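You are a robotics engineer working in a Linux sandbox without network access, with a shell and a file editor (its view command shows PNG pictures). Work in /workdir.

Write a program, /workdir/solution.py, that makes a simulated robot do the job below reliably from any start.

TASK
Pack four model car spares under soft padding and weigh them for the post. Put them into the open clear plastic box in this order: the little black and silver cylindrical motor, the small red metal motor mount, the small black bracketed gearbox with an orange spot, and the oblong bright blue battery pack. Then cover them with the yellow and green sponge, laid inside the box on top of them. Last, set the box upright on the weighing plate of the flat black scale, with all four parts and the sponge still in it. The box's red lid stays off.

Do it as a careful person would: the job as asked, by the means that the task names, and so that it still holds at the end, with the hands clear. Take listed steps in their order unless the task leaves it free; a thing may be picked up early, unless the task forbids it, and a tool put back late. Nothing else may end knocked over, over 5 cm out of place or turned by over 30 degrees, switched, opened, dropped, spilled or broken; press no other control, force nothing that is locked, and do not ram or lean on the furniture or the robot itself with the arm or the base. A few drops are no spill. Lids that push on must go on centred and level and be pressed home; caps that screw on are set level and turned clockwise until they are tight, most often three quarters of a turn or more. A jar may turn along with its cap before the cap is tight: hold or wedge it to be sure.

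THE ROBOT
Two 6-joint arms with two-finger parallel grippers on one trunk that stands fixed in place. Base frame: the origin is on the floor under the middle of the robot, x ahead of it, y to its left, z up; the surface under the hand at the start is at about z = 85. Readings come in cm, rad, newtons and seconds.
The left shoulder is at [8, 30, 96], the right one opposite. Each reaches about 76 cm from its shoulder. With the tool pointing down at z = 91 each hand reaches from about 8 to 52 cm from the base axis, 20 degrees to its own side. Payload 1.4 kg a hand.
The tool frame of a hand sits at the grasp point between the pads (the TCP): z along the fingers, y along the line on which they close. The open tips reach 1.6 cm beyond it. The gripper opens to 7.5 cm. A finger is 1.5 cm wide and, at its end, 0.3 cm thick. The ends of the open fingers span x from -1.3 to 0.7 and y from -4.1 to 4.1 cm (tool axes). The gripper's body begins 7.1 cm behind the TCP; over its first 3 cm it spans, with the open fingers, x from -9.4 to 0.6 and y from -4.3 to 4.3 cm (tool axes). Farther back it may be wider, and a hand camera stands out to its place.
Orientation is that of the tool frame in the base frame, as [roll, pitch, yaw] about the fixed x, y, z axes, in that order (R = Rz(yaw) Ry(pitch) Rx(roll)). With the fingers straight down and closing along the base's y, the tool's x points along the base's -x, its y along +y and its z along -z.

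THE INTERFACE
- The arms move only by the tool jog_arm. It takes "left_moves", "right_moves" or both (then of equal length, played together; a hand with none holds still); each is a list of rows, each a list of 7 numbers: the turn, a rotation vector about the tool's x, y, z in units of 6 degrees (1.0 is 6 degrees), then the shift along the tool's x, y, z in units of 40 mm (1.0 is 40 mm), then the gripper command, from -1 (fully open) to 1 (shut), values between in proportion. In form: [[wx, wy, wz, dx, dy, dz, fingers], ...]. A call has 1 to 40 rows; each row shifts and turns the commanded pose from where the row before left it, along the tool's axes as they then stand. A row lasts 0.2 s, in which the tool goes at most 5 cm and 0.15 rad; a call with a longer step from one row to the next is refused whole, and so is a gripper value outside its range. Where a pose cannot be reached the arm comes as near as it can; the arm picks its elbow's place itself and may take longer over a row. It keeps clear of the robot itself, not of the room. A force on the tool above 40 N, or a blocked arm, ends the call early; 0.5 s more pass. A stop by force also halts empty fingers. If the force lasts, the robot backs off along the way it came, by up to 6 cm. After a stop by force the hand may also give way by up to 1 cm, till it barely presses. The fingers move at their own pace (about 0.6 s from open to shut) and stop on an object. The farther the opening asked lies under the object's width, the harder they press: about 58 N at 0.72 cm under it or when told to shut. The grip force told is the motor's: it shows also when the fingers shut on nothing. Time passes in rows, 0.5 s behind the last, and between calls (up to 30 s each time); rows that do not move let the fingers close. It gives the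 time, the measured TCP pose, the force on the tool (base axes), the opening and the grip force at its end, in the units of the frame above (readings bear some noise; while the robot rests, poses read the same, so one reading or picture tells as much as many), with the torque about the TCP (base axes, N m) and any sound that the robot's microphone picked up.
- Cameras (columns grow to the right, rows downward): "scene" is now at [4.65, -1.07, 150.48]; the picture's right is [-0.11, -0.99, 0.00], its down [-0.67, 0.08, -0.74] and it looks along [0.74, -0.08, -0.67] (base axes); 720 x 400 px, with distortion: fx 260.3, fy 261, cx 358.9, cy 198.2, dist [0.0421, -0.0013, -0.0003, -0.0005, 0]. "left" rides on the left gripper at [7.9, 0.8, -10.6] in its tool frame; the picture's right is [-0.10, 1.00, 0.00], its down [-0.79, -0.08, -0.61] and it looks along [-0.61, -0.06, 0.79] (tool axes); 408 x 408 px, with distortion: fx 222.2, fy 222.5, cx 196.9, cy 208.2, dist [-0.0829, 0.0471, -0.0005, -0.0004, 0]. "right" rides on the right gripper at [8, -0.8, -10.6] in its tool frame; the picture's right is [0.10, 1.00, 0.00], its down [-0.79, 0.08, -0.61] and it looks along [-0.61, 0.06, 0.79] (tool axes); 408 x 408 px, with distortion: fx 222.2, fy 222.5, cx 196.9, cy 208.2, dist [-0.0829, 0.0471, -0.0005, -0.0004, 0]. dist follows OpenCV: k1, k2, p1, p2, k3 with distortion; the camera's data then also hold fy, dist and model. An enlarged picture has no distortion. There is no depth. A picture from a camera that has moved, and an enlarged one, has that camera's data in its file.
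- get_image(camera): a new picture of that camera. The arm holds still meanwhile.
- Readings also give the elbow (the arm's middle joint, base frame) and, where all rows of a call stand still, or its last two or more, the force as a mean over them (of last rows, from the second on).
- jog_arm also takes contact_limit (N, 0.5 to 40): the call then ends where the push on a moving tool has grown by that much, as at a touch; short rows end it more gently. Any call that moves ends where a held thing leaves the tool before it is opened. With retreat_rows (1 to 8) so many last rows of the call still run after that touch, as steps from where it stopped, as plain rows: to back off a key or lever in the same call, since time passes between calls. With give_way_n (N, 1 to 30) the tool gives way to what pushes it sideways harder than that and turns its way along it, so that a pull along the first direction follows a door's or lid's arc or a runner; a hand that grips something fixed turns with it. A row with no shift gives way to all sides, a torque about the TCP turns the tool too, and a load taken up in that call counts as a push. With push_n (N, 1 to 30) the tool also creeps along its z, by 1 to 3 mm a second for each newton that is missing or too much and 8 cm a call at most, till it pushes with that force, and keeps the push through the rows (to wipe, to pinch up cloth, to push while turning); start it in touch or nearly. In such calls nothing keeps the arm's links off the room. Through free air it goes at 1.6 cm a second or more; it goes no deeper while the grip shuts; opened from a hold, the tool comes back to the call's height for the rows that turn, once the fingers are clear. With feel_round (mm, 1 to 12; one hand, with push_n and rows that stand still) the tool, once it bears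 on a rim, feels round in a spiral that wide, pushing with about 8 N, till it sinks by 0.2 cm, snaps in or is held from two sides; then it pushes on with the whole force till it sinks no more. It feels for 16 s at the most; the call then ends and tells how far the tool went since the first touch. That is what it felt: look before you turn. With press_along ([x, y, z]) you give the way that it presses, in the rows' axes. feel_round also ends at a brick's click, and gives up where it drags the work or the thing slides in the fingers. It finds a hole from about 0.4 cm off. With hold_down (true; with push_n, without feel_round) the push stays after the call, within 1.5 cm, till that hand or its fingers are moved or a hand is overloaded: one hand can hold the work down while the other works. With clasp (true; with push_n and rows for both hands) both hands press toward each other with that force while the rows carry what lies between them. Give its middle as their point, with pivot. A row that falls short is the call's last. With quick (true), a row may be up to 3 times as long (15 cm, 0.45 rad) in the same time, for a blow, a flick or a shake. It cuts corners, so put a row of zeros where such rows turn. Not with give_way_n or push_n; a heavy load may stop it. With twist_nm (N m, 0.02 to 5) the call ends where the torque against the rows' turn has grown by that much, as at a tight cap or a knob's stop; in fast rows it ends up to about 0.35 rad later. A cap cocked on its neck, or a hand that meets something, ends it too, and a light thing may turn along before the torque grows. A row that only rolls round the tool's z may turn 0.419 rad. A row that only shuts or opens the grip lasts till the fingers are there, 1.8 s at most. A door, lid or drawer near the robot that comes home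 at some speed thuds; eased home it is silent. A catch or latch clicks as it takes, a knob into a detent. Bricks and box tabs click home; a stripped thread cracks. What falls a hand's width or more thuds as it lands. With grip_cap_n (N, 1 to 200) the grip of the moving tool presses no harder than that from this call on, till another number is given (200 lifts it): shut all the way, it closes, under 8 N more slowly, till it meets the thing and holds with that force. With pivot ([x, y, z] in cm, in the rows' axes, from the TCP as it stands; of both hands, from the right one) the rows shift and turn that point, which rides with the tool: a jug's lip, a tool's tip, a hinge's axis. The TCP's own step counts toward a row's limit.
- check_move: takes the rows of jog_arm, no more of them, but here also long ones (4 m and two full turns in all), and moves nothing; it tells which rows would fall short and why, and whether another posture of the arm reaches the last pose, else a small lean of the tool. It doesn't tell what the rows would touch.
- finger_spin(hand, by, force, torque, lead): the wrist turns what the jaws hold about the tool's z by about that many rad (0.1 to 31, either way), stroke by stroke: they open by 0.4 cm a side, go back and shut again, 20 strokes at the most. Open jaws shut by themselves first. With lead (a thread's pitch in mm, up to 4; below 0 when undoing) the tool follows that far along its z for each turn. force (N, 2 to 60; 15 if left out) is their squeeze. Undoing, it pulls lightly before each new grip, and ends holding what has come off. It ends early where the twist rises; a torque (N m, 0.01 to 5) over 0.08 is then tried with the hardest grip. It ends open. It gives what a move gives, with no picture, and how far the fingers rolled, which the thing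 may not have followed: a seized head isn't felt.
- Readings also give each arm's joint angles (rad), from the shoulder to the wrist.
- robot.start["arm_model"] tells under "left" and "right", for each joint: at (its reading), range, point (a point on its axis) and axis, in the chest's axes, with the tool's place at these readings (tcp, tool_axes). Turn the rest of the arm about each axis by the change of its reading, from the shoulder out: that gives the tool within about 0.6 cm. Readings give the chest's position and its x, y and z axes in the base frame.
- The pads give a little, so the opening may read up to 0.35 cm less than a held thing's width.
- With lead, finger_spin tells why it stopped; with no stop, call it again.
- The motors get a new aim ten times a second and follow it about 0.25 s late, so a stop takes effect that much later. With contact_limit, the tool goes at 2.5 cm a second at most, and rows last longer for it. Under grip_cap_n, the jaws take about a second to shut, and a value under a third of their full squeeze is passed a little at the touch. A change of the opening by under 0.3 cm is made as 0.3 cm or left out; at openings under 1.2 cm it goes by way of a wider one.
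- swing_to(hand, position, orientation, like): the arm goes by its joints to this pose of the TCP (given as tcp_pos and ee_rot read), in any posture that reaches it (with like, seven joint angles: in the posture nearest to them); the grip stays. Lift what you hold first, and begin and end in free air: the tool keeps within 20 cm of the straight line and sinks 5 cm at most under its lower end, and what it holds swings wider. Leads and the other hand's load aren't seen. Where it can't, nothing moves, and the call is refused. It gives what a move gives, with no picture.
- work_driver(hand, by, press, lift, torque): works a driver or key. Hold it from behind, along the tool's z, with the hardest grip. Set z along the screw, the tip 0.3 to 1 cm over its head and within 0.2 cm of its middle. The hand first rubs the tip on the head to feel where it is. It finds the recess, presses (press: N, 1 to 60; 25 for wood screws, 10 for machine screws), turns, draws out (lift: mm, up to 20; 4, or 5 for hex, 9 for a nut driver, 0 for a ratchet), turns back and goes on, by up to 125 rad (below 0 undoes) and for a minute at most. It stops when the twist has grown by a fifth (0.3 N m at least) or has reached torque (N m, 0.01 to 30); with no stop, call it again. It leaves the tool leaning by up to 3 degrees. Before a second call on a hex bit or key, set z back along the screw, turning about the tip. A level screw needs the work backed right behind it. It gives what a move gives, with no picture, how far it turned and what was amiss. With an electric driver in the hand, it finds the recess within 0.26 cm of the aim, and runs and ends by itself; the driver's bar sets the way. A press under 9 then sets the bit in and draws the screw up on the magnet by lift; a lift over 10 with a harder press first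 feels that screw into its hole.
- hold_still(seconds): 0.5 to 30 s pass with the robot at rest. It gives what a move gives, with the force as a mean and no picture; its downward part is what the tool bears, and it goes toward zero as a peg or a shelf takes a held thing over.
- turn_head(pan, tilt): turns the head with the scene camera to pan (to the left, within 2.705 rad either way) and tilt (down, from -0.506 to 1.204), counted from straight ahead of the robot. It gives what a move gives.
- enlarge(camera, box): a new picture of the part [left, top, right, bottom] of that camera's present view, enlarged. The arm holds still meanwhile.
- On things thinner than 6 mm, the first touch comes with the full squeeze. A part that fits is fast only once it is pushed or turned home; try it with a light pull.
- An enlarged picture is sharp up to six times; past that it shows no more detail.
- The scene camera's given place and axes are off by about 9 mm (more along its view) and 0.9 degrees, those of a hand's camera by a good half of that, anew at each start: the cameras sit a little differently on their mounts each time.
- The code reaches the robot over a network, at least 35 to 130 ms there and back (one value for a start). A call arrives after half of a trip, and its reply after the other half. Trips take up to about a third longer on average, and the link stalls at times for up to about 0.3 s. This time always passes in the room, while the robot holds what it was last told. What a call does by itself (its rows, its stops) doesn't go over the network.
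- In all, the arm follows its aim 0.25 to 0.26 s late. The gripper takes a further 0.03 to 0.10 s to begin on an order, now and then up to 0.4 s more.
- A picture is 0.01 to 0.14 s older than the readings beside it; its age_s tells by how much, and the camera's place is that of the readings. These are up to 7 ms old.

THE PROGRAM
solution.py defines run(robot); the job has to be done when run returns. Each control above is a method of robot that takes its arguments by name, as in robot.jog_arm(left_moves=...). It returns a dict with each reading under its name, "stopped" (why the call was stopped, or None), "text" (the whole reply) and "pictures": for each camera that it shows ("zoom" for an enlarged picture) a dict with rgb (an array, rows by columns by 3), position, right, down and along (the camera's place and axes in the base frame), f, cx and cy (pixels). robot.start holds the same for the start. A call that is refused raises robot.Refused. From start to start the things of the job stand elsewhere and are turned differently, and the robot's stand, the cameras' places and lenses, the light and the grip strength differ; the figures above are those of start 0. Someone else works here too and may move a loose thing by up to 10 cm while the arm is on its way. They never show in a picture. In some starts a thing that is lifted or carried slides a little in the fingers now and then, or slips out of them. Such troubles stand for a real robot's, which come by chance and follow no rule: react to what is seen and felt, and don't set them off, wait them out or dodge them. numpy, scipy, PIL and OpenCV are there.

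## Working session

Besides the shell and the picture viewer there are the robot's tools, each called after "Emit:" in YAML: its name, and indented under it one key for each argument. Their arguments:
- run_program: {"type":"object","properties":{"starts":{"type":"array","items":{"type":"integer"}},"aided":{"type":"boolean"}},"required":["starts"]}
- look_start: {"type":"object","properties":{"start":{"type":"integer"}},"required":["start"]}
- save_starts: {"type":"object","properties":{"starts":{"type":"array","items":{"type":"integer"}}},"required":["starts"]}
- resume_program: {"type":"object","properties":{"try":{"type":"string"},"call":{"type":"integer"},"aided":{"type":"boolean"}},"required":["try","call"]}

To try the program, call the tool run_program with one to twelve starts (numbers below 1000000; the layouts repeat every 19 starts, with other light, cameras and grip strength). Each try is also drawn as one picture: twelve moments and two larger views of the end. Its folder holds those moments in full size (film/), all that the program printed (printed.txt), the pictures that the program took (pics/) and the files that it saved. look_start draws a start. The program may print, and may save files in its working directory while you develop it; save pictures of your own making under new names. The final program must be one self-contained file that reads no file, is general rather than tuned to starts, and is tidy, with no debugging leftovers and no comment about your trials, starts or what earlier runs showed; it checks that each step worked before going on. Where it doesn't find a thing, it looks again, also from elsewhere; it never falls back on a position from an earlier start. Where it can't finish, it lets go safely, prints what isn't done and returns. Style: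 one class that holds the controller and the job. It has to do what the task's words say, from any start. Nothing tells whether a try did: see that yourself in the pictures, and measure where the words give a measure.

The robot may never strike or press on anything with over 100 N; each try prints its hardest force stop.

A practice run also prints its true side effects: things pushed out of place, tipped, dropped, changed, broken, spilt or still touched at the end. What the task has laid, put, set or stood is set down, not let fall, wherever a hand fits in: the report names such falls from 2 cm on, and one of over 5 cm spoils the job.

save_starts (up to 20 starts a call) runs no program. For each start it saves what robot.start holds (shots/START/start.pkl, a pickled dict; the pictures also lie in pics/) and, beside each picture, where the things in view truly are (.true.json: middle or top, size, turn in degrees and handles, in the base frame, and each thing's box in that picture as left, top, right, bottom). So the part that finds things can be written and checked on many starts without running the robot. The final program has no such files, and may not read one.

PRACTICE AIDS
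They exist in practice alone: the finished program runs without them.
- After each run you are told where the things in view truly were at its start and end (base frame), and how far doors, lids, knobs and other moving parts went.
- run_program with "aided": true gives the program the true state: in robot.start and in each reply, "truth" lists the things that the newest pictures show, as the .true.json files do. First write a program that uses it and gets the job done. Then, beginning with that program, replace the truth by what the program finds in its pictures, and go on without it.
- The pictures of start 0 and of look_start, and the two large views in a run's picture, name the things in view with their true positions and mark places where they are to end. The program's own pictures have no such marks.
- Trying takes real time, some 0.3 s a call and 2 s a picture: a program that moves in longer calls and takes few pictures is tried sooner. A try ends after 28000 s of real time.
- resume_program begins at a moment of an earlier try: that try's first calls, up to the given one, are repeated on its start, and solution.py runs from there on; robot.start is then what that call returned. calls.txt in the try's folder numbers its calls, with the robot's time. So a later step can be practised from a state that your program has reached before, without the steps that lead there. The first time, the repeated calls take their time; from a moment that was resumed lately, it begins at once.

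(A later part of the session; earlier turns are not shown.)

View /tmp/a.png

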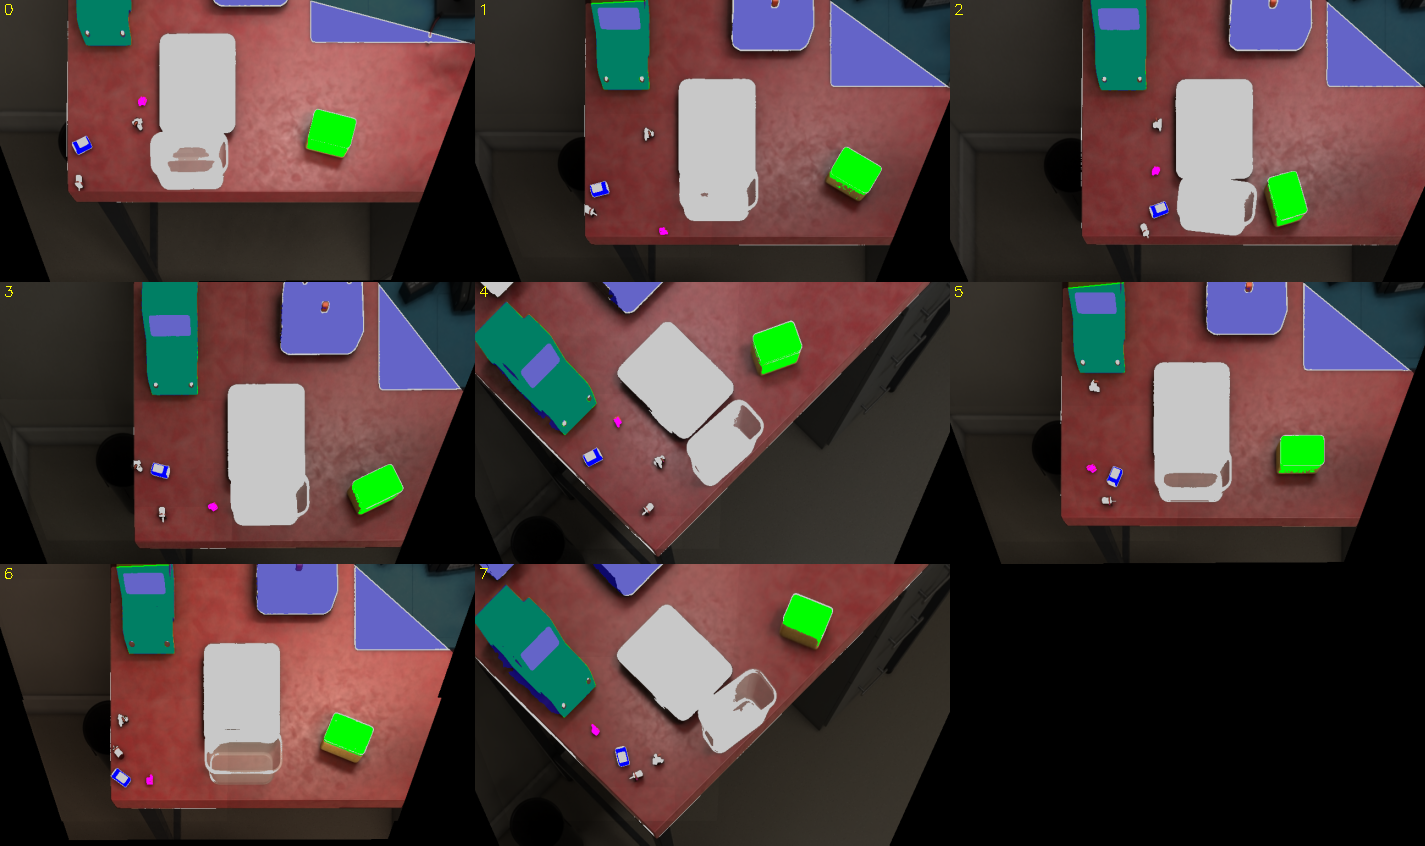

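```bash
cd /workdir; ls; ls dev; cat dev/p1_head.py
```

```text
dev
pics
runs
shots
solution.py
start0
base_exp.py
e1.py
e2.py
e3.py
kin.py
p1_head.py
p2_find.py
reg.py
t1.py
t2.py
t3.py
t4.py
t5.py
t6.py
t7.py
viz.py
"""Pack four model car spares under a sponge in a clear box and set the box on the scale.

The head camera maps the table and finds the things on it. The arms' readings are some degrees off,
so each hand finds its true pose by matching the table's grain in its own camera against that map.
Lengths are in cm and angles in rad. A tool pose is [x, y, z, heading, tilt, lean]: the heading
points away from the hand's camera, the tilt turns the fingers from straight down toward the heading,
and the lean turns them along the line on which they close.
"""
from types import SimpleNamespace as Record

import cv2
import numpy as np
from scipy.ndimage import map_coordinates
from scipy.optimize import least_squares
from scipy.spatial.transform import Rotation

TABLE = 85.0
SIDES = {"left": 1, "right": -1}
UP = np.array([0, 0, 1.0, 0, 0, 0])
rad = np.radians


# ---------------------------------------------------------------------------------------- shapes

def outline(half_x, half_y, corner):
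    """Points round a rectangle with rounded corners."""
    turn = np.concatenate([np.linspace(k, k + 1, 5) for k in range(4)]) * np.pi / 2
    signs = np.repeat([[1, 1], [-1, 1], [-1, -1], [1, -1]], 5, axis=0)
    return signs * [half_x - corner, half_y - corner] + corner * np.c_[np.cos(turn), np.sin(turn)]


def prism(half_x, half_y, height, corner=0.1, at=(0, 0)):
    ring = outline(half_x, half_y, corner) + at
    return np.vstack([np.insert(ring, 2, z, axis=1) for z in (0, height)])


def roller(radius, start, end, height):
    """A cylinder that lies along y with its axis at this height."""
    ring = outline(radius, radius, radius) + [0, height]
    return np.vstack([np.insert(ring, 1, y, axis=1) for y in (start, end)])


# Each thing is a union of convex pieces that stand on z = 0. Its grips are the directions in which
# the fingers may close on it, as (degrees from its x axis, width, cost).
SHAPES = {
    "motor": Record(
        size=(1.6, 2.1, 1.5), grips=[(0, 1.6, 0.0), (90, 2.1, 1.5)],
        pieces=[roller(0.71, -1.05, 0.85, 0.75), prism(0.8, 0.1, 1.5, at=(0, 0.95)),
                roller(0.1, 1.0, 1.9, 0.75)]),
    "mount": Record(
        size=(1.4, 1.9, 1.0), grips=[(0, 1.4, 0.0), (90, 1.9, 0.5)],
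        pieces=[prism(0.7, 0.68, 0.8, at=(0, -0.27)), prism(0.23, 0.48, 1.0, at=(0.47, 0.47))]),
    "gearbox": Record(
        size=(2.3, 2.4, 1.2), grips=[(0, 2.3, 0.0), (90, 2.4, 0.3)],
        pieces=[prism(0.72, 0.72, 1.1, 0.72, at=(-0.3, 0.2)), prism(0.45, 0.45, 1.1, 0.45, at=(0.7, 0.05)),
                prism(0.27, 1.2, 0.8, at=(-0.85, 0))]),
    "battery": Record(
        size=(3.8, 2.3, 1.0), grips=[(90, 2.3, 0.0), (0, 3.8, 0.5)], pieces=[prism(1.9, 1.13, 0.95, 0.2)]),
    "sponge": Record(size=(9.0, 6.0, 3.2), grips=[(90, 6.0, 0.0)], pieces=[prism(4.5, 3.0, 3.2, 0.6)]),
    "scale": Record(size=(22.0, 17.0, 1.8), pieces=[prism(11.0, 8.5, 1.8, 2.0)]),
    "box": Record(size=(16.2, 9.0, 6.1), pieces=[np.vstack([
        np.insert(outline(7.15, 3.65, 2.0), 2, 0, axis=1), np.insert(outline(8.1, 4.5, 2.6), 2, 6.1, axis=1)])]),
}
PARTS = ("motor", "mount", "gearbox", "battery")
RIM_WIDTH, BOX_FLOOR, WALL_SLOPE = 0.5, 0.2, 0.08
PLATE_OFFSET, DISPLAY_OFFSET = -1.8, 8.6  # along the scale's x axis

# A finger, at these z of the tool: its thickness and the x of its back edge.
FINGER_Z = (-6.5, -5.0, -4.0, -3.0, -2.0, -1.0, 0.0, 1.0, 1.3, 1.6)
FINGER_THICKNESS = (2.3, 2.3, 1.95, 1.52, 1.11, 0.72, 0.53, 0.355, 0.29, 0.2)
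FINGER_BACK = (-9.4, -8.5, -5.7, -4.2, -3.34, -2.74, -2.09, -1.34, -0.98, -0.4)
FINGER_FRONT, FULL_OPENING = 0.5, 7.5


def turn(vector):
    return Rotation.from_rotvec(vector).as_matrix()


def to_world(thing, points):
    """Points in a thing's own frame (origin in the middle of its foot) in the base frame."""
    return np.asarray(points, float) @ turn([0, 0, thing.yaw]).T + thing.at


def to_local(thing, points):
    return (points - thing.at) @ turn([0, 0, thing.yaw])


def wrap(angle, period=2 * np.pi):
    return (angle + period / 2) % period - period / 2


def finger_edges(opening, z):
    """Four edges of each finger at these z: outer front, inner back, inner front and outer back."""
    thick, back = np.interp(z, FINGER_Z, FINGER_THICKNESS), np.interp(z, FINGER_Z, FINGER_BACK)
    front, inner = np.full(len(z), FINGER_FRONT), np.full(len(z), opening / 2)
    edges = [(front, inner + thick), (back, inner), (front, inner), (back, inner + thick)]
    return np.array([[np.c_[x, side * y, z] for x, y in edges] for side in (-1, 1)])


# --------------------------------------------------------------------------------------- cameras

def make_view(picture):
    axes = Rotation.from_matrix(np.c_[picture["right"], picture["down"], picture["along"]]).as_matrix()
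    logs = np.log(cv2.GaussianBlur(picture["rgb"].astype(np.float32), (0, 0), 0.5) + 10)
    return Record(logs=logs, seen=np.ones(logs.shape[:2], np.float32), eye=np.array(picture["position"], float),
                  axes=axes, focal=np.array([picture["f"], picture.get("fy", picture["f"])]),
                  centre=np.array([picture["cx"], picture["cy"]]), dist=picture.get("dist", np.zeros(5)))


def changed(record, **fields):
    return Record(**{**vars(record), **fields})


def nudged(view, nudge, pivot):
    """The view with its camera turned about the pivot by nudge[:3] and shifted by nudge[3:]."""
    spin = turn(nudge[:3])
    return changed(view, eye=pivot + nudge[3:] + spin @ (view.eye - pivot), axes=spin @ view.axes)


def project(view, points):
    local = (points - view.eye) @ view.axes
    x, y = np.moveaxis(local[..., :2] / np.maximum(local[..., 2:], 1e-3), -1, 0)
    k1, k2, p1, p2 = view.dist[:4]
    r2 = np.minimum(x * x + y * y, 4)
    gain = 1 + k1 * r2 + k2 * r2 * r2
    return np.stack([x * gain + 2 * p1 * x * y + p2 * (r2 + 2 * x * x),
                     y * gain + 2 * p2 * x * y + p1 * (r2 + 2 * y * y)], -1) * view.focal + view.centre


def cast(eye, directions, z):
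    """Where rays from the eye meet the level z."""
    return eye + directions * (z - eye[..., 2:]) / np.minimum(directions[..., 2:], -1e-3)


def level_grid(low, high, z, per_cm):
    x, y = np.meshgrid(*(np.arange(a, b, 1 / per_cm) for a, b in zip(low, high)))
    return np.dstack([x, y, np.full(x.shape, z)])


def sample(view, image, points):
    pixels = np.clip(project(view, points), -99, 9999).astype(np.float32)
    return cv2.remap(image, pixels[..., 0], pixels[..., 1], cv2.INTER_LINEAR)


def stitch(views, low, high, per_cm):
    """One view straight down on the table, from views that share their eye."""
    grid = level_grid(low, high, TABLE, per_cm)
    seen = [sample(view, cv2.erode(view.seen, None, borderValue=0), grid) > 0.99 for view in views]
    count = np.sum(seen, 0, dtype=np.float32)
    logs = sum(sample(view, view.logs, grid) * mask[..., None] for view, mask in zip(views, seen))
    eye = views[0].eye
    return Record(logs=logs / np.maximum(count, 1)[..., None], seen=np.minimum(count, 1), eye=eye,
                  axes=np.diag([1.0, 1.0, -1.0]), focal=np.full(2, per_cm * (eye[2] - TABLE)),
                  centre=(eye[:2] - low) * per_cm, dist=np.zeros(5), grid=grid, per_cm=per_cm)


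def blur(image, sigma, mask=None):
    if mask is None:
        return cv2.GaussianBlur(image.astype(np.float32), (0, 0), sigma)
    return blur(image * mask, sigma) / (blur(mask, sigma) + 1e-4)


def disc(radius):
    return cv2.getStructuringElement(cv2.MORPH_ELLIPSE, (2 * round(radius) + 1,) * 2)


def grown(mask, radius):
    """The mask widened by so many pixels, or narrowed if that is below zero."""
    return (cv2.dilate if radius > 0 else cv2.erode)(mask.astype(np.uint8), disc(abs(radius))) > 0


def hues(logs):
    """Redness and yellowness of each pixel; both are near zero for grey."""
    return logs[..., 0] - logs[..., 1:].mean(-1), logs[..., 1] - logs[..., 2]


def bare_table(view):
    red, yellow = hues(view.logs)
    return (red > 0.25) & (red < 1.25) & (np.abs(yellow - 0.04) < 0.3 * red) & (view.seen > 0)


# ----------------------------------------------------------------------- finding the hand's pose

GRAIN_PER_CM = 8


def grain(view, grid):
    """The table's fine pattern in colour and in gloss, seen from above, and where it shows."""
    red, grey = np.exp(view.logs[..., 0]) - 9, np.exp(view.logs[..., 1:].mean(-1)) - 9
    layers = sample(view, np.dstack([np.log(np.maximum(red ** 2.2 - grey ** 2.2, 1)) / 2.2, np.log(grey),
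                                     bare_table(view)]).astype(np.float32), grid)
    mask = grown(layers[..., 2] > 0.99, -2).astype(np.float32)
    bands = [(blur(layers[..., k], 1.1, mask) - blur(layers[..., k], wide, mask)) * mask
             for k, wide in enumerate((3.5, 6))]
    return np.dstack([band / np.sqrt(blur(band * band, 5, mask) + 1e-6) for band in bands]), mask


def match_grain(chart, view, half, reach):
    """Middles of table patches as the view places them, and where the chart has the same patches."""
    origin = chart.grid[0, 0, :2]
    span = min(2.2 * (view.eye[2] - TABLE), 30)
    low, high = (np.clip((view.eye[:2] + s * span - origin) * GRAIN_PER_CM, 0, chart.grid.shape[1::-1]).astype(int)
                 for s in (-1, 1))
    grid = chart.grid[low[1]:high[1], low[0]:high[0]]
    if min(grid.shape[:2]) < 8:
        return np.zeros((2, 0, 3))
    pattern, mask = grain(view, grid)
    half, reach = int(half * GRAIN_PER_CM), int(reach * GRAIN_PER_CM)
    padded = np.pad(chart.pattern, [(half + reach,) * 2] * 2 + [(0, 0)])[low[1]:, low[0]:]
    size, pairs = 2 * (half + reach) + 1, []
    for i in range(half, mask.shape[0] - half, 12):
        for j in range(half, mask.shape[1] - half, 12):
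            patch = np.s_[i - half:i + half + 1, j - half:j + half + 1]
            if mask[patch].mean() < 0.6:
                continue
            score = cv2.matchTemplate(padded[i:i + size, j:j + size], pattern[patch], cv2.TM_CCORR)
            row, col = np.unravel_index(score.argmax(), score.shape)
            if 0 < row < 2 * reach and 0 < col < 2 * reach and score.max() > 0.4 * mask[patch].sum():
                peaks = (score[row, col - 1:col + 2], score[row - 1:row + 2, col])
                fine = [0.5 * (a - c) / (a - 2 * b + c - 1e-9) for a, b, c in peaks]
                middle = grid[patch][mask[patch] > 0].mean(0)
                pairs.append((middle, middle + np.r_[np.add([col, row], fine) - reach, 0] / GRAIN_PER_CM))
    return np.array(pairs).reshape(-1, 2, 3).transpose(1, 0, 2)


def misses(view, rays, targets):
    """How far rays (in the camera's axes) land on the table from their targets."""
    return (cast(view.eye, rays @ view.axes.T, TABLE) - targets)[:, :2]


def register(chart, view, pivot):
    """The nudge about the pivot that makes a hand's view agree with the chart, or None."""
    nudge = np.zeros(6)
    for half, reach, tolerance in ((2.5, 5.0, 0.7), (2.0, 1.5, 0.35), (1.5, 0.6, 0.18)):
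        now = nudged(view, nudge, pivot)
        sources, targets = match_grain(chart, now, half, reach)
        if len(sources) < 12:
            return None
        rays = (sources - now.eye) @ now.axes
        good = cv2.estimateAffine2D(sources[:, :2].copy(), targets[:, :2].copy(),
                                    ransacReprojThreshold=tolerance)[1].ravel() > 0
        for _ in range(3):
            nudge = least_squares(
                lambda x: np.r_[misses(nudged(view, x, pivot), rays, targets)[good].ravel() * 3 / tolerance,
                                x[:3] / 0.08, x[3:]], nudge, loss="soft_l1").x
            good = np.linalg.norm(misses(nudged(view, nudge, pivot), rays, targets), axis=1) < tolerance
    if good.sum() < max(20, 0.5 * len(good)):
        return None
    return Record(nudge=nudge, rays=rays[good], targets=targets[good])


def head_nudge(head, sightings):
    """The correction of the head camera's pose that best agrees with the hands' views and readings."""
    def errors(x):
        fixed = nudged(head, x[:6], head.eye)
        rows = [x[:3] / 0.01, x[3:6] / 0.6]
        for sighting, nudge in zip(sightings, x[6:].reshape(-1, 6)):
            targets = cast(fixed.eye, (sighting.targets - head.eye) @ head.axes @ fixed.axes.T, TABLE)
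            view = nudged(sighting.view, nudge, sighting.tcp)
            rows += [misses(view, sighting.rays, targets).ravel() / 0.15, nudge[:3] / 0.08, nudge[3:] / 0.35]
        return np.concatenate(rows)
    return least_squares(errors, np.concatenate([np.zeros(6)] + [s.nudge for s in sightings])).x[:6]


def camera_shift(views):
    """How far a hand camera sits from its given place, from the edges of the open fingers.

    The views are in the tool's frame."""
    lines = finger_edges(FULL_OPENING, np.arange(1.4, -4.1, -0.15))[:, :2]
    lines = [lines[0, 0], lines[1, 0], lines[0, 1, :26], lines[1, 1, :26]]
    lines += [np.linspace([FINGER_FRONT, y, 1.6], [FINGER_FRONT, y + 0.15, 1.6], 7) for y in (-3.98, 3.83)]
    points = np.vstack([(line[1:] + line[:-1]) / 2 for line in lines])
    along = np.vstack([np.diff(project(views[0], line), axis=0) for line in lines])
    along /= np.linalg.norm(along, axis=1, keepdims=True)
    slopes = [(view, np.gradient(blur(view.logs[..., k], 0.6))) for view in views for k in (0, 1)]
    best = np.zeros(3)
    for span, steps in ((1.6, 21), (0.2, 9), (0.05, 5)):
        shifts = best + np.stack(np.meshgrid(*[np.linspace(-span, span, steps)] * 3), -1).reshape(-1, 3)
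        score = 0
        for view, (down, right) in slopes:
            where = np.moveaxis(project(view, points - shifts[:, None])[..., ::-1], -1, 0)
            across = (map_coordinates(right, where, order=1) * along[:, 1]
                      - map_coordinates(down, where, order=1) * along[:, 0])
            score = score + np.sqrt(np.abs(across)).sum(1)
        best = shifts[score.argmax()]
    return best
```

```bash
cd /workdir; cat dev/p2_find.py; cat dev/t7.py
```

```text
# ---------------------------------------------------------------------------- finding the things

def paint(view, pieces):
    """The pixels of the view that these convex pieces cover."""
    mask = np.zeros(view.seen.shape, np.uint8)
    for piece in pieces:
        corners = np.clip(project(view, piece), -2000, 2000) * 16
        cv2.fillConvexPoly(mask, cv2.convexHull(corners.astype(np.int32)), 1, shift=4)
    return mask > 0


def silhouette(view, name, thing):
    return paint(view, [to_world(thing, piece) for piece in SHAPES[name].pieces])


def read_colours(view, table=None):
    """Adds masks of the colours that the things have to a view from above.

    The table is the convex outline of its top; without it, it is taken from the view."""
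    red, yellow = hues(view.logs)
    bare = grown(bare_table(view), -1)
    if table is None:
        _, labels, stats, _ = cv2.connectedComponentsWithStats(grown(bare, -0.4 * view.per_cm).astype(np.uint8))
        top = grown(labels == 1 + stats[1:, cv2.CC_STAT_AREA].argmax(), 0.4 * view.per_cm)
        table = np.insert(cv2.convexHull(view.grid[top][:, :2].astype(np.float32))[:, 0], 2, TABLE, axis=1)
    small = [cv2.resize(a.astype(np.float32), None, fx=0.25, fy=0.25, interpolation=cv2.INTER_AREA)
             for a in (red * bare, view.logs[..., 0] * bare, bare)]
    weight = blur(small[2], 0.6 * view.per_cm) + 0.02
    usual_red, usual_light = (
        cv2.resize((blur(a, 0.6 * view.per_cm) + 0.02 * a.sum() / (small[2].sum() + 1)) / weight, red.shape[::-1])
        for a in small[:2])
    known = paint(view, [table]) & (view.seen > 0)
    blue = known & (yellow < -0.35) & (red < 0)
    sponge = known & ((yellow > 0.2) & (red < 0) | (yellow > 0.5) & (red < 0.8 * yellow))
    grey = known & (red < 0.55 * usual_red) & ~blue & ~sponge
    vivid = known & (red > usual_red + 0.45) & (yellow < 0.3)
    return changed(view, table=table, known=known, blue=blue, sponge=sponge, green=sponge & (red < 0), grey=grey,
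                   vivid=vivid, light=view.logs[..., 1] - usual_light)


def best_stencil(view, evidence, stencil, near, span, yaws):
    """The place and turn, within span of near, at which a stencil drawn at near fits the evidence best."""
    span, best = int(span * view.per_cm), Record(score=-np.inf)
    padded = np.pad(evidence.astype(np.float32), span)
    for yaw in yaws:
        weights = stencil(Record(at=near, yaw=yaw)).astype(np.float32)
        left, top, width, height = cv2.boundingRect((weights != 0).astype(np.uint8))
        if width:
            score = cv2.matchTemplate(padded[top:top + height + 2 * span, left:left + width + 2 * span],
                                      weights[top:top + height, left:left + width], cv2.TM_CCORR)
            _, value, _, place = cv2.minMaxLoc(score)
            if value > best.score:
                shift = np.subtract(place, span) / view.per_cm
                best = Record(at=near + np.r_[shift, 0], yaw=wrap(yaw), score=value)
    return best


def contrast_stencil(view, inside, border):
    outside = grown(inside, border * view.per_cm) & ~inside
    return (inside / max(inside.sum(), 1) - outside / max(outside.sum(), 1)) / 2


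def settle(view, evidence, stencil, near, span, yaws, fine=rad(1)):
    """Searches coarsely, then finely round the best place. Gives None if the stencil is out of view."""
    best = best_stencil(view, evidence, stencil, near, span, yaws)
    if best.score == -np.inf:
        return None
    return best_stencil(view, evidence, stencil, best.at, 1.5, best.yaw + fine * np.arange(-4, 5))


def fit_solid(view, name, mask, near, span, yaws, unknown=False):
    """Fits a thing's silhouette to a mask. A score of 1 is a perfect fit."""
    evidence = (2.0 * mask - 1) * (view.known & ~np.asarray(unknown))
    border = 0.4 if name in PARTS else 1.0
    return settle(view, evidence, lambda pose: contrast_stencil(view, silhouette(view, name, pose), border),
                  near, span, yaws, rad(2 if name in PARTS else 1))


def fit_box(view, near, span, yaws):
    """Fits the box by its rim, which is a milky ring. A score of 1 is a perfect fit."""
    milk = view.logs[..., 1:].min(-1)
    ridge = np.clip((blur(milk, 0.08 * view.per_cm) - blur(milk, 0.5 * view.per_cm, view.seen)) / 0.04, -1, 1)
    length, width, height = SHAPES["box"].size

    def stencil(pose):
        rings = (np.insert(outline(length / 2 - d, width / 2 - d, 2.6 - d), 2, height - 0.1, axis=1)
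                 for d in (-0.4, 0.05, RIM_WIDTH, RIM_WIDTH + 0.3))
        beyond, outer, inner, within = (paint(view, [to_world(pose, ring)]) for ring in rings)
        rim, beside = outer & ~inner, beyond & ~outer | inner & ~within
        return (rim / max(rim.sum(), 1) - beside / max(beside.sum(), 1)) / 2
    box = best_stencil(view, ridge * view.seen, stencil, near, span, yaws)
    if box.score == -np.inf:
        return None
    magnified = (view.eye[2] - TABLE) / (view.eye[2] - near[2] - height)
    return settle(view, ridge * view.seen, stencil, near + (box.at - near) / magnified, 1.5, [box.yaw])


def blobs(view, mask, least, most):
    """The mask's connected pieces with an area (cm2) in this range, largest first."""
    closed = grown(grown(mask, 0.2 * view.per_cm), -0.2 * view.per_cm)
    _, labels, stats, _ = cv2.connectedComponentsWithStats(closed.astype(np.uint8))
    areas = stats[:, cv2.CC_STAT_AREA] / view.per_cm ** 2
    return [labels == k for k in np.argsort(-areas) if k and least < areas[k] < most]


def foot(view, mask, height):
    """The place on the table of a thing of this height that shows as this mask."""
    middle = cast(view.eye, view.grid[mask].mean(0) - view.eye, TABLE + height / 2)
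    return np.r_[middle[:2], TABLE]


def within_reach(point):
    return np.hypot(point[0] - 8, abs(point[1]) - 30) < 78


def find_scale(view, box):
    """The scale, with its x axis toward the display."""
    hidden = grown(silhouette(view, "box", box), 2) if box else False
    grey = view.grey & ~np.asarray(hidden)
    places = [foot(view, blob, 1.8) for blob in blobs(view, grown(grey, -1.5 * view.per_cm), 60, 600)]
    fits = [fit_solid(view, "scale", view.grey, at, 7, rad(np.arange(0, 180, 6)), hidden)
            for at in places if within_reach(at)]
    scale = max(filter(None, fits), key=lambda fit: fit.score, default=None)
    if scale is None or scale.score < 0.55:
        return None

    def display_contrast(yaw):
        window = np.insert(outline(0.9, 2.6, 0.1) + [DISPLAY_OFFSET, 0], 2, 1.8, axis=1)
        inside = paint(view, [to_world(changed(scale, yaw=yaw), window)])
        return (contrast_stencil(view, inside, 0.8) * view.light).sum()
    return changed(scale, yaw=wrap(max(scale.yaw, scale.yaw + np.pi, key=display_contrast)))


def find_sponge(view):
    places = [foot(view, blob, 6.4) for blob in blobs(view, view.green, 20, 110)]
    fits = [fit_solid(view, "sponge", view.sponge, at, 3, rad(np.arange(0, 180, 6)))
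            for at in places if within_reach(at)]
    return max((fit for fit in fits if fit and fit.score > 0.6), key=lambda fit: fit.score, default=None)


def part_mask(view, name):
    """The pixels that may belong to this part."""
    if name == "mount":
        return view.vivid
    return view.grey | (view.blue if name == "battery" else view.vivid)


def find_parts(view, taken):
    """Rough places of the small parts that lie free of the taken pixels."""
    found = {}
    for name, mask, least, most in (("battery", view.blue, 2.5, 18), ("mount", view.vivid, 1.0, 7),
                                    (None, view.grey, 1.8, 13)):
        for blob in blobs(view, mask & ~taken, least, most):
            at = foot(view, blob, 1.1)
            depth = cv2.distanceTransform(blob.astype(np.uint8), cv2.DIST_L2, 3).max() / view.per_cm
            around = grown(blob, 1.2 * view.per_cm) & ~grown(blob, 0.6 * view.per_cm) & view.known & ~taken
            alone = (around & bare_table(view)).sum() > 0.5 * around.sum()
            kind = name or ("motor" if (view.light[blob] > -0.15).mean() > 0.14 else "gearbox")
            if within_reach(at) and alone and (name or depth > 0.45) and kind not in found:
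                found[kind] = Record(at=at, yaw=0.0, share=(view.light[blob] > -0.15).mean())
                taken = taken | grown(paint(view, [view.grid[blob]]), 0.7 * view.per_cm if name == "battery" else 2)
    return found


def find_things(view):
    """All things of the job that a view from above shows, and a mask of whatever else stands there."""
    middle = np.r_[view.grid[view.known].mean(0)[:2], TABLE]
    box = fit_box(view, middle, 55, rad(np.arange(0, 180, 4)))
    if box and box.score < 0.35:
        box = None
    things = {"box": box, "scale": find_scale(view, box), "sponge": find_sponge(view)}
    things = {name: thing for name, thing in things.items() if thing}
    taken = np.zeros_like(view.known)
    for name, thing in things.items():
        taken |= grown(silhouette(view, name, thing), 0.35 * view.per_cm)
    things.update(find_parts(view, taken))
    other = grown(view.known & ~taken & ~bare_table(view), -0.3 * view.per_cm)
    return things, np.sum([np.zeros_like(other)] + blobs(view, other, 14, np.inf), 0) > 0


import pickle,time,sys
exec(open('p1_head.py').read()+open('p2_find.py').read())
from viz import mont
np.set_printoptions(suppress=True,precision=2,linewidth=200)
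N={'motor':'brushless motor','mount':'motor mount','gearbox':'small bracketed gearbox','battery':'small battery pack','sponge':'sponge','box':'food box','scale':'scale pan'}
LOW,HIGH=np.array([28.,-58]),np.array([92.,50]); ims=[]
for n in (1,3,7,8,10,11,12,14):
    L=pickle.load(open(f'../runs/005_start{n}/log.pkl','rb')); T={t['name']:t for t in L[0]['truth']}
    tiles=[make_view(l['pic']) for l in L if l['tag'] in('map','wide')]; t0=time.time()
    chart=stitch(tiles,LOW,HIGH,8); chart.pattern=grain(chart,chart.grid)[0]; S=[]; sh=[]
    for h in SIDES:
        ls=[l for l in L if l['tag']=='hover' and l['cam']==h]; tv=[]
        for l in ls:
            v=make_view(l['pic']); R=Rotation.from_euler('xyz',l['r'][h+'_ee_rot']).as_matrix(); p=np.array(l['r'][h+'_tcp_pos']); tv.append((v,p,R,changed(v,eye=R.T@(v.eye-p),axes=R.T@v.axes)))
        d=camera_shift([t[3] for t in tv]); sh.append(d-camera_shift([tv[0][3]]))
        for v,p,R,_ in tv:
            v=changed(v,eye=v.eye+R@d); s=register(chart,v,p); S.append(changed(s,view=v,tcp=p))
    x=head_nudge(tiles[0],S); eye=tiles[0].eye; t1=time.time()
    view=read_colours(stitch([nudged(t,x,eye) for t in tiles],LOW,HIGH,8)); things,other=find_things(view)
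    print(n,'head',np.degrees(x[:3]),x[3:],'shift diff',np.abs(sh).max().round(2),'t %.1f %.1f'%(t1-t0,time.time()-t1))
    o=''
    for k in N:
        if k not in things: o+=f' {k} MISSING'; continue
        th=things[k]; at=th.at
        if k=='scale': at=to_world(th,[PLATE_OFFSET,0,0])
        if k in PARTS:
            l=[l for l in L if l['tag']=='part'][PARTS.index(k)]; z=read_colours(stitch([nudged(make_view(l['pic']),x,eye)],at[:2]-6,at[:2]+6,20),view.table)
            sh=th.share; th=fit_solid(z,k,part_mask(z,k),at,1.5,rad(np.arange(0,360,10))); at=th.at
        tr=T[N[k]]; e=at[:2]-np.array(tr.get('centre',tr.get('top')))[:2]
        ye=np.degrees(wrap(th.yaw-rad(tr['yaw']-(90 if k=='scale' else 0)),np.pi if k in('box','battery') else 2*np.pi)) if 'yaw' in tr else 0
        o+=f' {k[:3]} {e[0]:.1f},{e[1]:.1f} {ye:.0f}d s{th.score:.2f}'+(f' b{sh:.2f}' if k in('motor','gearbox') else '')+' |'
    print(o)
    im=(np.exp(view.logs)-10).clip(0,255).astype(np.uint8); im[view.grey]=(200,200,200); im[view.vivid]=(255,0,255); im[view.blue]=(0,0,255); im[view.sponge]=(0,255,0); im[~view.known]//=3; im[other]=im[other]//2+np.uint8([0,0,100]); ims.append(im.transpose(1,0,2)[::-1,::-1])
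mont(ims,3,'/tmp/a.png',0.55)
```

```bash
cd /workdir; cat dev/kin.py; cat dev/base_exp.py; cat dev/e3.py; cat dev/viz.py; nproc; free -g
```

```text
import numpy as np
from scipy.spatial.transform import Rotation as Rot
def rv(v): return Rot.from_rotvec(v).as_matrix()
class Arm:
    def __init__(s, model, chest=np.array([0,0,96.])):
        k=[0,1,3,4,5,6]
        s.at=np.array(model['at'])[k]; s.rng=np.array(model['range'])[k]
        s.pt=np.array(model['point'])[k]+chest; s.ax=np.array(model['axis'])[k]
        s.ax/=np.linalg.norm(s.ax,axis=1)[:,None]
        s.tcp=np.array(model['tcp'])+chest; s.R0=Rot.from_matrix(np.array(model['tool_axes']).T).as_matrix()
        s.K=[np.array([[0,-a[2],a[1]],[a[2],0,-a[0]],[-a[1],a[0],0]]) for a in s.ax]
    def fk(s,q,full=False):
        R=np.eye(3); t=np.zeros(3); P=[];A=[]
        for i in range(6):
            P.append(R@s.pt[i]+t); A.append(R@s.ax[i])
            d=q[i]-s.at[i]; K=s.K[i]
            Ri=np.eye(3)+np.sin(d)*K+(1-np.cos(d))*K@K
            t=R@(s.pt[i]-Ri@s.pt[i])+t; R=R@Ri
        p=R@s.tcp+t; R=R@s.R0
        return (p,R,np.array(P),np.array(A)) if full else (p,R)
    def ik(s,p,R,q=None,m=0.03,it=60):
        q=s.at.copy() if q is None else q.copy()
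        for _ in range(it):
            pp,RR,P,A=s.fk(q,True)
            e=np.r_[p-pp,20*Rot.from_matrix(R@RR.T).as_rotvec()]
            if np.linalg.norm(e)<0.02: return q
            J=np.vstack([np.cross(A,pp-P).T,20*A.T])
            dq=J.T@np.linalg.solve(J@J.T+0.5*np.eye(6),e)
            dq*=min(1,0.4/np.abs(dq).max())
            q=np.clip(q+dq,s.rng[:,0]+m,s.rng[:,1]-m)
        return None
def toolR(yaw,tilt):
    # yaw: heading of the direction away from the camera side; tilt: lean of the fingers toward that heading
    R0=np.diag([-1.,1,-1])
    return rv([0,0,yaw])@rv([0,-tilt,0])@R0
import pickle
class Bot:
    def __init__(s, robot):
        s.robot=robot; s.r=dict(robot.start); s.log=[]
        s.arm={h:Arm(robot.start['arm_model'][h],np.array(robot.start['chest position'])) for h in ('left','right')}
        s.grip={'left':-1,'right':-1}
    def pose(s,h): return np.array(s.r[h+'_tcp_pos']), Rot.from_euler('xyz',s.r[h+'_ee_rot']).as_matrix()
    def q(s,h): return np.array(s.r[h+'_joint angles'])[[0,1,3,4,5,6]]
    def upd(s,r):
        s.r.update(r); return r
    def play(s,h,poses,**kw):
        p,R=s.pose(h); rows=[]
        for p2,R2 in poses:
            rows.append([*(Rot.from_matrix(R.T@R2).as_rotvec()/np.radians(6)),*(R.T@(p2-p)/4),s.grip[h]]); p,R=p2,R2
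        rows=[[float(x) for x in r] for r in rows]
        for i in range(0,len(rows),40):
            r=s.upd(s.robot.jog_arm(**{h+'_moves':rows[i:i+40]},**kw))
            if r['stopped'] or 'out of reach' in r['text']: print('STOP',r['stopped'],[l for l in r['text'].split('\n') if 'reach' in l]); break
        return r
    def line(s,h,p,R=None,step=2.5,**kw):
        p0,R0=s.pose(h); R=R0 if R is None else R; p=np.array(p,float)
        w=Rot.from_matrix(R0.T@R).as_rotvec()
        n=int(max(np.linalg.norm(p-p0)/step,np.linalg.norm(w)/0.1))+1
        return s.play(h,[(p0+(p-p0)*t,R0@rv(w*t)) for t in np.arange(1,n+1)/n],**kw)
    def joint(s,h,p,R):
        a=s.arm[h]; q0=s.q(h); q1=a.ik(np.array(p,float),R,q0)
        if q1 is None: q1=a.ik(np.array(p,float),R)
        if q1 is None: print('no ik',p); return None
        P=[a.fk(q0+(q1-q0)*t) for t in np.linspace(0,1,21)]
        dp=max(np.linalg.norm(P[i+1][0]-P[i][0]) for i in range(20))*20
        dr=max(Rot.from_matrix(P[i][1].T@P[i+1][1]).magnitude() for i in range(20))*20
        n=int(max(dp/3.5,dr/0.11))+1
        return s.play(h,[a.fk(q0+(q1-q0)*t) for t in np.arange(1,n+1)/n])
    def snap(s,cam,box=None,tag=''):
        r=s.robot.get_image(camera=cam) if box is None else s.robot.enlarge(camera=cam,box=[int(b) for b in box])
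        pic=r['pictures'][cam if box is None else 'zoom']
        s.log.append(dict(cam=cam,box=box,tag=tag,pic=pic,r={k:v for k,v in s.r.items() if k not in('pictures','text','arm_model')},truth=r.get('truth')))
        return pic
    def zoom_at(s,P,half,tag=''):
        c=s.head; d=np.array(P)-c['position']; x=d@c['right']/(d@c['along']); y=d@c['down']/(d@c['along'])
        u=c['f']*x+c['cx']; v=c['f']*y+c['cy']
        return s.snap('scene',[max(0,u-half*1.8),max(0,v-half),min(720,u+half*1.8),min(400,v+half)],tag)
    def look(s,pan,tilt):
        s.upd(s.robot.turn_head(pan=pan,tilt=tilt)); s.head=s.snap('scene')
    def save(s): pickle.dump(s.log,open('log.pkl','wb'))
def run(robot):
    b=Bot(robot); rad=np.radians
    for h,sg in (('left',1),('right',-1)):
        p,R=b.pose(h); b.line(h,p+[0,0,8])
        b.joint(h,[22,sg*55,101],toolR(sg*rad(57),rad(10)))
    b.look(0,0.9); T={t['name']:t for t in b.log[-1]['truth']}
    for P in ([46,20,85],[68,22,85],[46,-24,85],[68,-26,85],[56,-2,85]): b.zoom_at(P,50,'map')
    b.zoom_at([55,-2,85],100,'wide')
    for n in ('brushless motor','motor mount','small bracketed gearbox','small battery pack'): b.zoom_at(T[n]['centre'],25,'part')
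    b.zoom_at(T['food box']['centre'],36,'box')
    c=np.array(T['food box']['centre']); yaw=rad(T['scale pan']['yaw']-90); u=np.array([np.cos(yaw),np.sin(yaw),0]); v=np.array([-u[1],u[0],0]); pan=np.array(T['scale pan']['top'])
    for h,sg in (('left',1),('right',-1)):
        for k,(du,dv) in enumerate(((-16,17*sg),(-8,(20 if sg>0 else -32)))):
            p=pan+u*du+v*dv; p[2]=97; az=np.arctan2(p[1]-sg*30,p[0]-6)
            d=np.hypot(p[1]-sg*30,p[0]-6)
            if d>60: p[:2]=np.array([6,sg*30])+60*np.array([np.cos(az),np.sin(az)])
            for tilt in (5,15,25,35,45):
                if b.arm[h].ik(p,toolR(az,rad(tilt)),m=0.08) is not None: break
            if b.joint(h,p,toolR(az,rad(tilt))) is None: continue
            b.snap(h,tag='hover'); b.snap(h,[110,105,290,285],'tips')
        b.joint(h,[22,sg*55,101],toolR(sg*rad(57),rad(10)))
    b.save()
import cv2,numpy as np,pickle
def mont(ims,cols,fn,scale=1.0,labels=None):
    ims=[cv2.resize(i,None,fx=scale,fy=scale,interpolation=cv2.INTER_AREA if scale<1 else cv2.INTER_CUBIC) for i in ims]
    ims=[np.dstack([i]*3) if i.ndim==2 else i for i in ims]
    H=max(i.shape[0] for i in ims); W=max(i.shape[1] for i in ims)
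    rows=(len(ims)+cols-1)//cols; out=np.zeros((rows*H,cols*W,3),np.uint8)
    for k,i in enumerate(ims):
        y,x=k//cols*H,k%cols*W
        out[y:y+i.shape[0],x:x+i.shape[1]]=i[:,:,::-1]
        cv2.putText(out,str(k if labels is None else labels[k]),(x+3,y+14),0,0.5,(0,255,255),1)
    cv2.imwrite(fn,out)
def proj(c,P):
    d=np.atleast_2d(P)-c['position']; z=d@c['along']; x=d@c['right']/z; y=d@c['down']/z
    if 'dist' in c:
        k1,k2,p1,p2,k3=c['dist']; r2=x*x+y*y; g=1+k1*r2+k2*r2*r2+k3*r2**3
        x,y=x*g+2*p1*x*y+p2*(r2+2*x*x),y*g+p1*(r2+2*y*y)+2*p2*x*y
    return np.c_[c['f']*x+c['cx'],c.get('fy',c['f'])*y+c['cy']]
def ortho(c,x0,x1,y0,y1,z,res=10,img=None):
    xs=x1-(np.arange(int((x1-x0)*res))+.5)/res; ys=y1-(np.arange(int((y1-y0)*res))+.5)/res
    X,Y=np.meshgrid(xs,ys,indexing='ij'); P=np.c_[X.ravel(),Y.ravel(),np.full(X.size,z)]
    uv=proj(c,P).astype(np.float32); d=(P-c['position']); zz=d@c['along']
    uv[(zz<1)|(np.hypot(d@c['right'],d@c['down'])>1.8*zz)]=-99
    uv=uv.reshape(*X.shape,2)
    return cv2.remap(c['rgb'] if img is None else img,uv[...,0],uv[...,1],cv2.INTER_LINEAR)
2
               total        used        free      shared  buff/cache   available
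Mem:               3           0           3           0           0           3
Swap:              0           0           0
```

```bash
cd /workdir; cat > dev/show_truth.py <<'E'
import pickle,json,glob,numpy as np,os
np.set_printoptions(suppress=True,precision=1,linewidth=200)
for n in range(19):
    fs=glob.glob(f'shots/{n}/pics/*.true.json'); T={}
    for f in fs:
        j=json.load(open(f))
        j=j if isinstance(j,list) else j.get('things',j)
        for t in j: T[t['name']]=t
    o=f'{n:2d} '
    for k,nm in (('mo','brushless motor'),('mt','motor mount'),('gb','small bracketed gearbox'),('ba','small battery pack'),('sp','sponge'),('bx','food box'),('pan','scale pan')):
        t=T.get(nm)
        if t: 
            c=t.get('centre',t.get('top')); o+=f"{k} {c[0]:.0f},{c[1]:.0f},{t.get('yaw',0):.0f} | "
    print(o)
print(T.keys())
E
python dev/show_truth.py; cat runs/005_start1/printed.txt | head; ls runs/005_start1
```

```text
 0 mo 40,16,22 | mt 50,18,-106 | gb 66,19,-36 | ba 61,26,-133 | sp 49,-15,0 | bx 45,0,-90 | pan 59,0,90 | 
 1 mo 50,32,88 | mt 68,18,68 | gb 63,18,-153 | ba 58,31,-63 | sp 60,-25,0 | bx 52,6,-89 | pan 69,5,90 | 
 2 mo 43,17,4 | mt 56,20,-108 | gb 60,9,109 | ba 45,9,174 | sp 51,-23,0 | bx 45,-5,-90 | pan 59,-5,90 | 
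 3 mo 43,24,148 | mt 39,7,-172 | gb 61,10,-84 | ba 48,21,104 | sp 51,-35,0 | bx 45,-5,-90 | pan 59,-5,90 | 
 4 mo 41,23,7 | mt 42,18,112 | gb 59,15,146 | ba 61,23,150 | sp 63,-24,0 | bx 45,-5,-90 | pan 59,-5,90 | 
 5 mo 40,18,135 | mt 49,13,-2 | gb 65,19,-3 | ba 46,8,-156 | sp 53,-29,0 | bx 45,-5,-90 | pan 59,-5,90 | 
 6 mo 46,8,-134 | mt 45,17,132 | gb 56,12,-178 | ba 57,22,117 | sp 49,-30,0 | bx 45,-5,-90 | pan 59,-5,90 | 
 7 mo 39,6,114 | mt 53,3,70 | gb 63,3,93 | ba 44,2,-69 | sp 45,-26,0 | bx 42,-10,-96 | pan 59,-10,90 | 
 8 mo 39,13,94 | mt 41,2,33 | gb 50,19,-138 | ba 49,14,75 | sp 43,-34,0 | bx 40,-10,-90 | pan 54,-10,90 | 
 9 mo 57,11,32 | mt 42,2,152 | gb 60,17,-13 | ba 43,13,138 | sp 58,-33,0 | bx 45,-10,-90 | pan 59,-10,90 | 
10 mo 40,10,44 | mt 60,18,120 | gb 51,8,-45 | ba 52,23,117 | sp 75,-18,0 | bx 52,-6,-48 | pan 67,3,135 | 
11 mo 41,14,180 | mt 49,18,33 | gb 68,17,1 | ba 47,12,-22 | sp 51,-29,0 | bx 45,-5,-90 | pan 59,-5,90 | 
12 mo 48,23,-52 | mt 42,16,-90 | gb 56,22,-77 | ba 43,22,-126 | sp 51,-28,0 | bx 45,-5,-90 | pan 59,-5,90 | 
13 mo 45,24,-103 | mt 58,20,138 | gb 66,20,31 | ba 49,14,-32 | sp 47,-27,0 | bx 43,-11,-93 | pan 59,-5,90 | 
14 mo 43,13,22 | mt 54,23,-35 | gb 47,8,28 | ba 48,16,-166 | sp 77,-25,0 | bx 55,-9,-53 | pan 67,3,135 | 
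15 mo 45,19,-7 | mt 53,8,-45 | gb 47,11,54 | ba 61,20,-165 | sp 56,-29,0 | bx 45,-5,-90 | pan 59,-5,90 | 
16 mo 49,12,-67 | mt 54,1,-20 | gb 55,9,105 | ba 40,10,-92 | sp 58,-34,0 | bx 42,-11,-81 | pan 59,-10,90 | 
17 mo 46,8,-74 | mt 53,7,178 | gb 63,12,101 | ba 42,17,-99 | sp 52,-27,0 | bx 44,-7,90 | pan 59,-5,90 | 
18 mo 45,7,-99 | mt 40,13,-113 | gb 56,19,-6 | ba 64,18,-2 | sp 61,-21,0 | bx 45,-5,-90 | pan 59,-5,90 | 
dict_keys(['brushless motor', 'food box', 'motor mount', 'small bracketed gearbox', 'small battery pack', 'sponge', 'scale pan', 'scale', 'scale tare button', 'front right wheel', 'light kit lead'])
calls.txt
film
film.png
log.pkl
pics
printed.txt
solution.py
```

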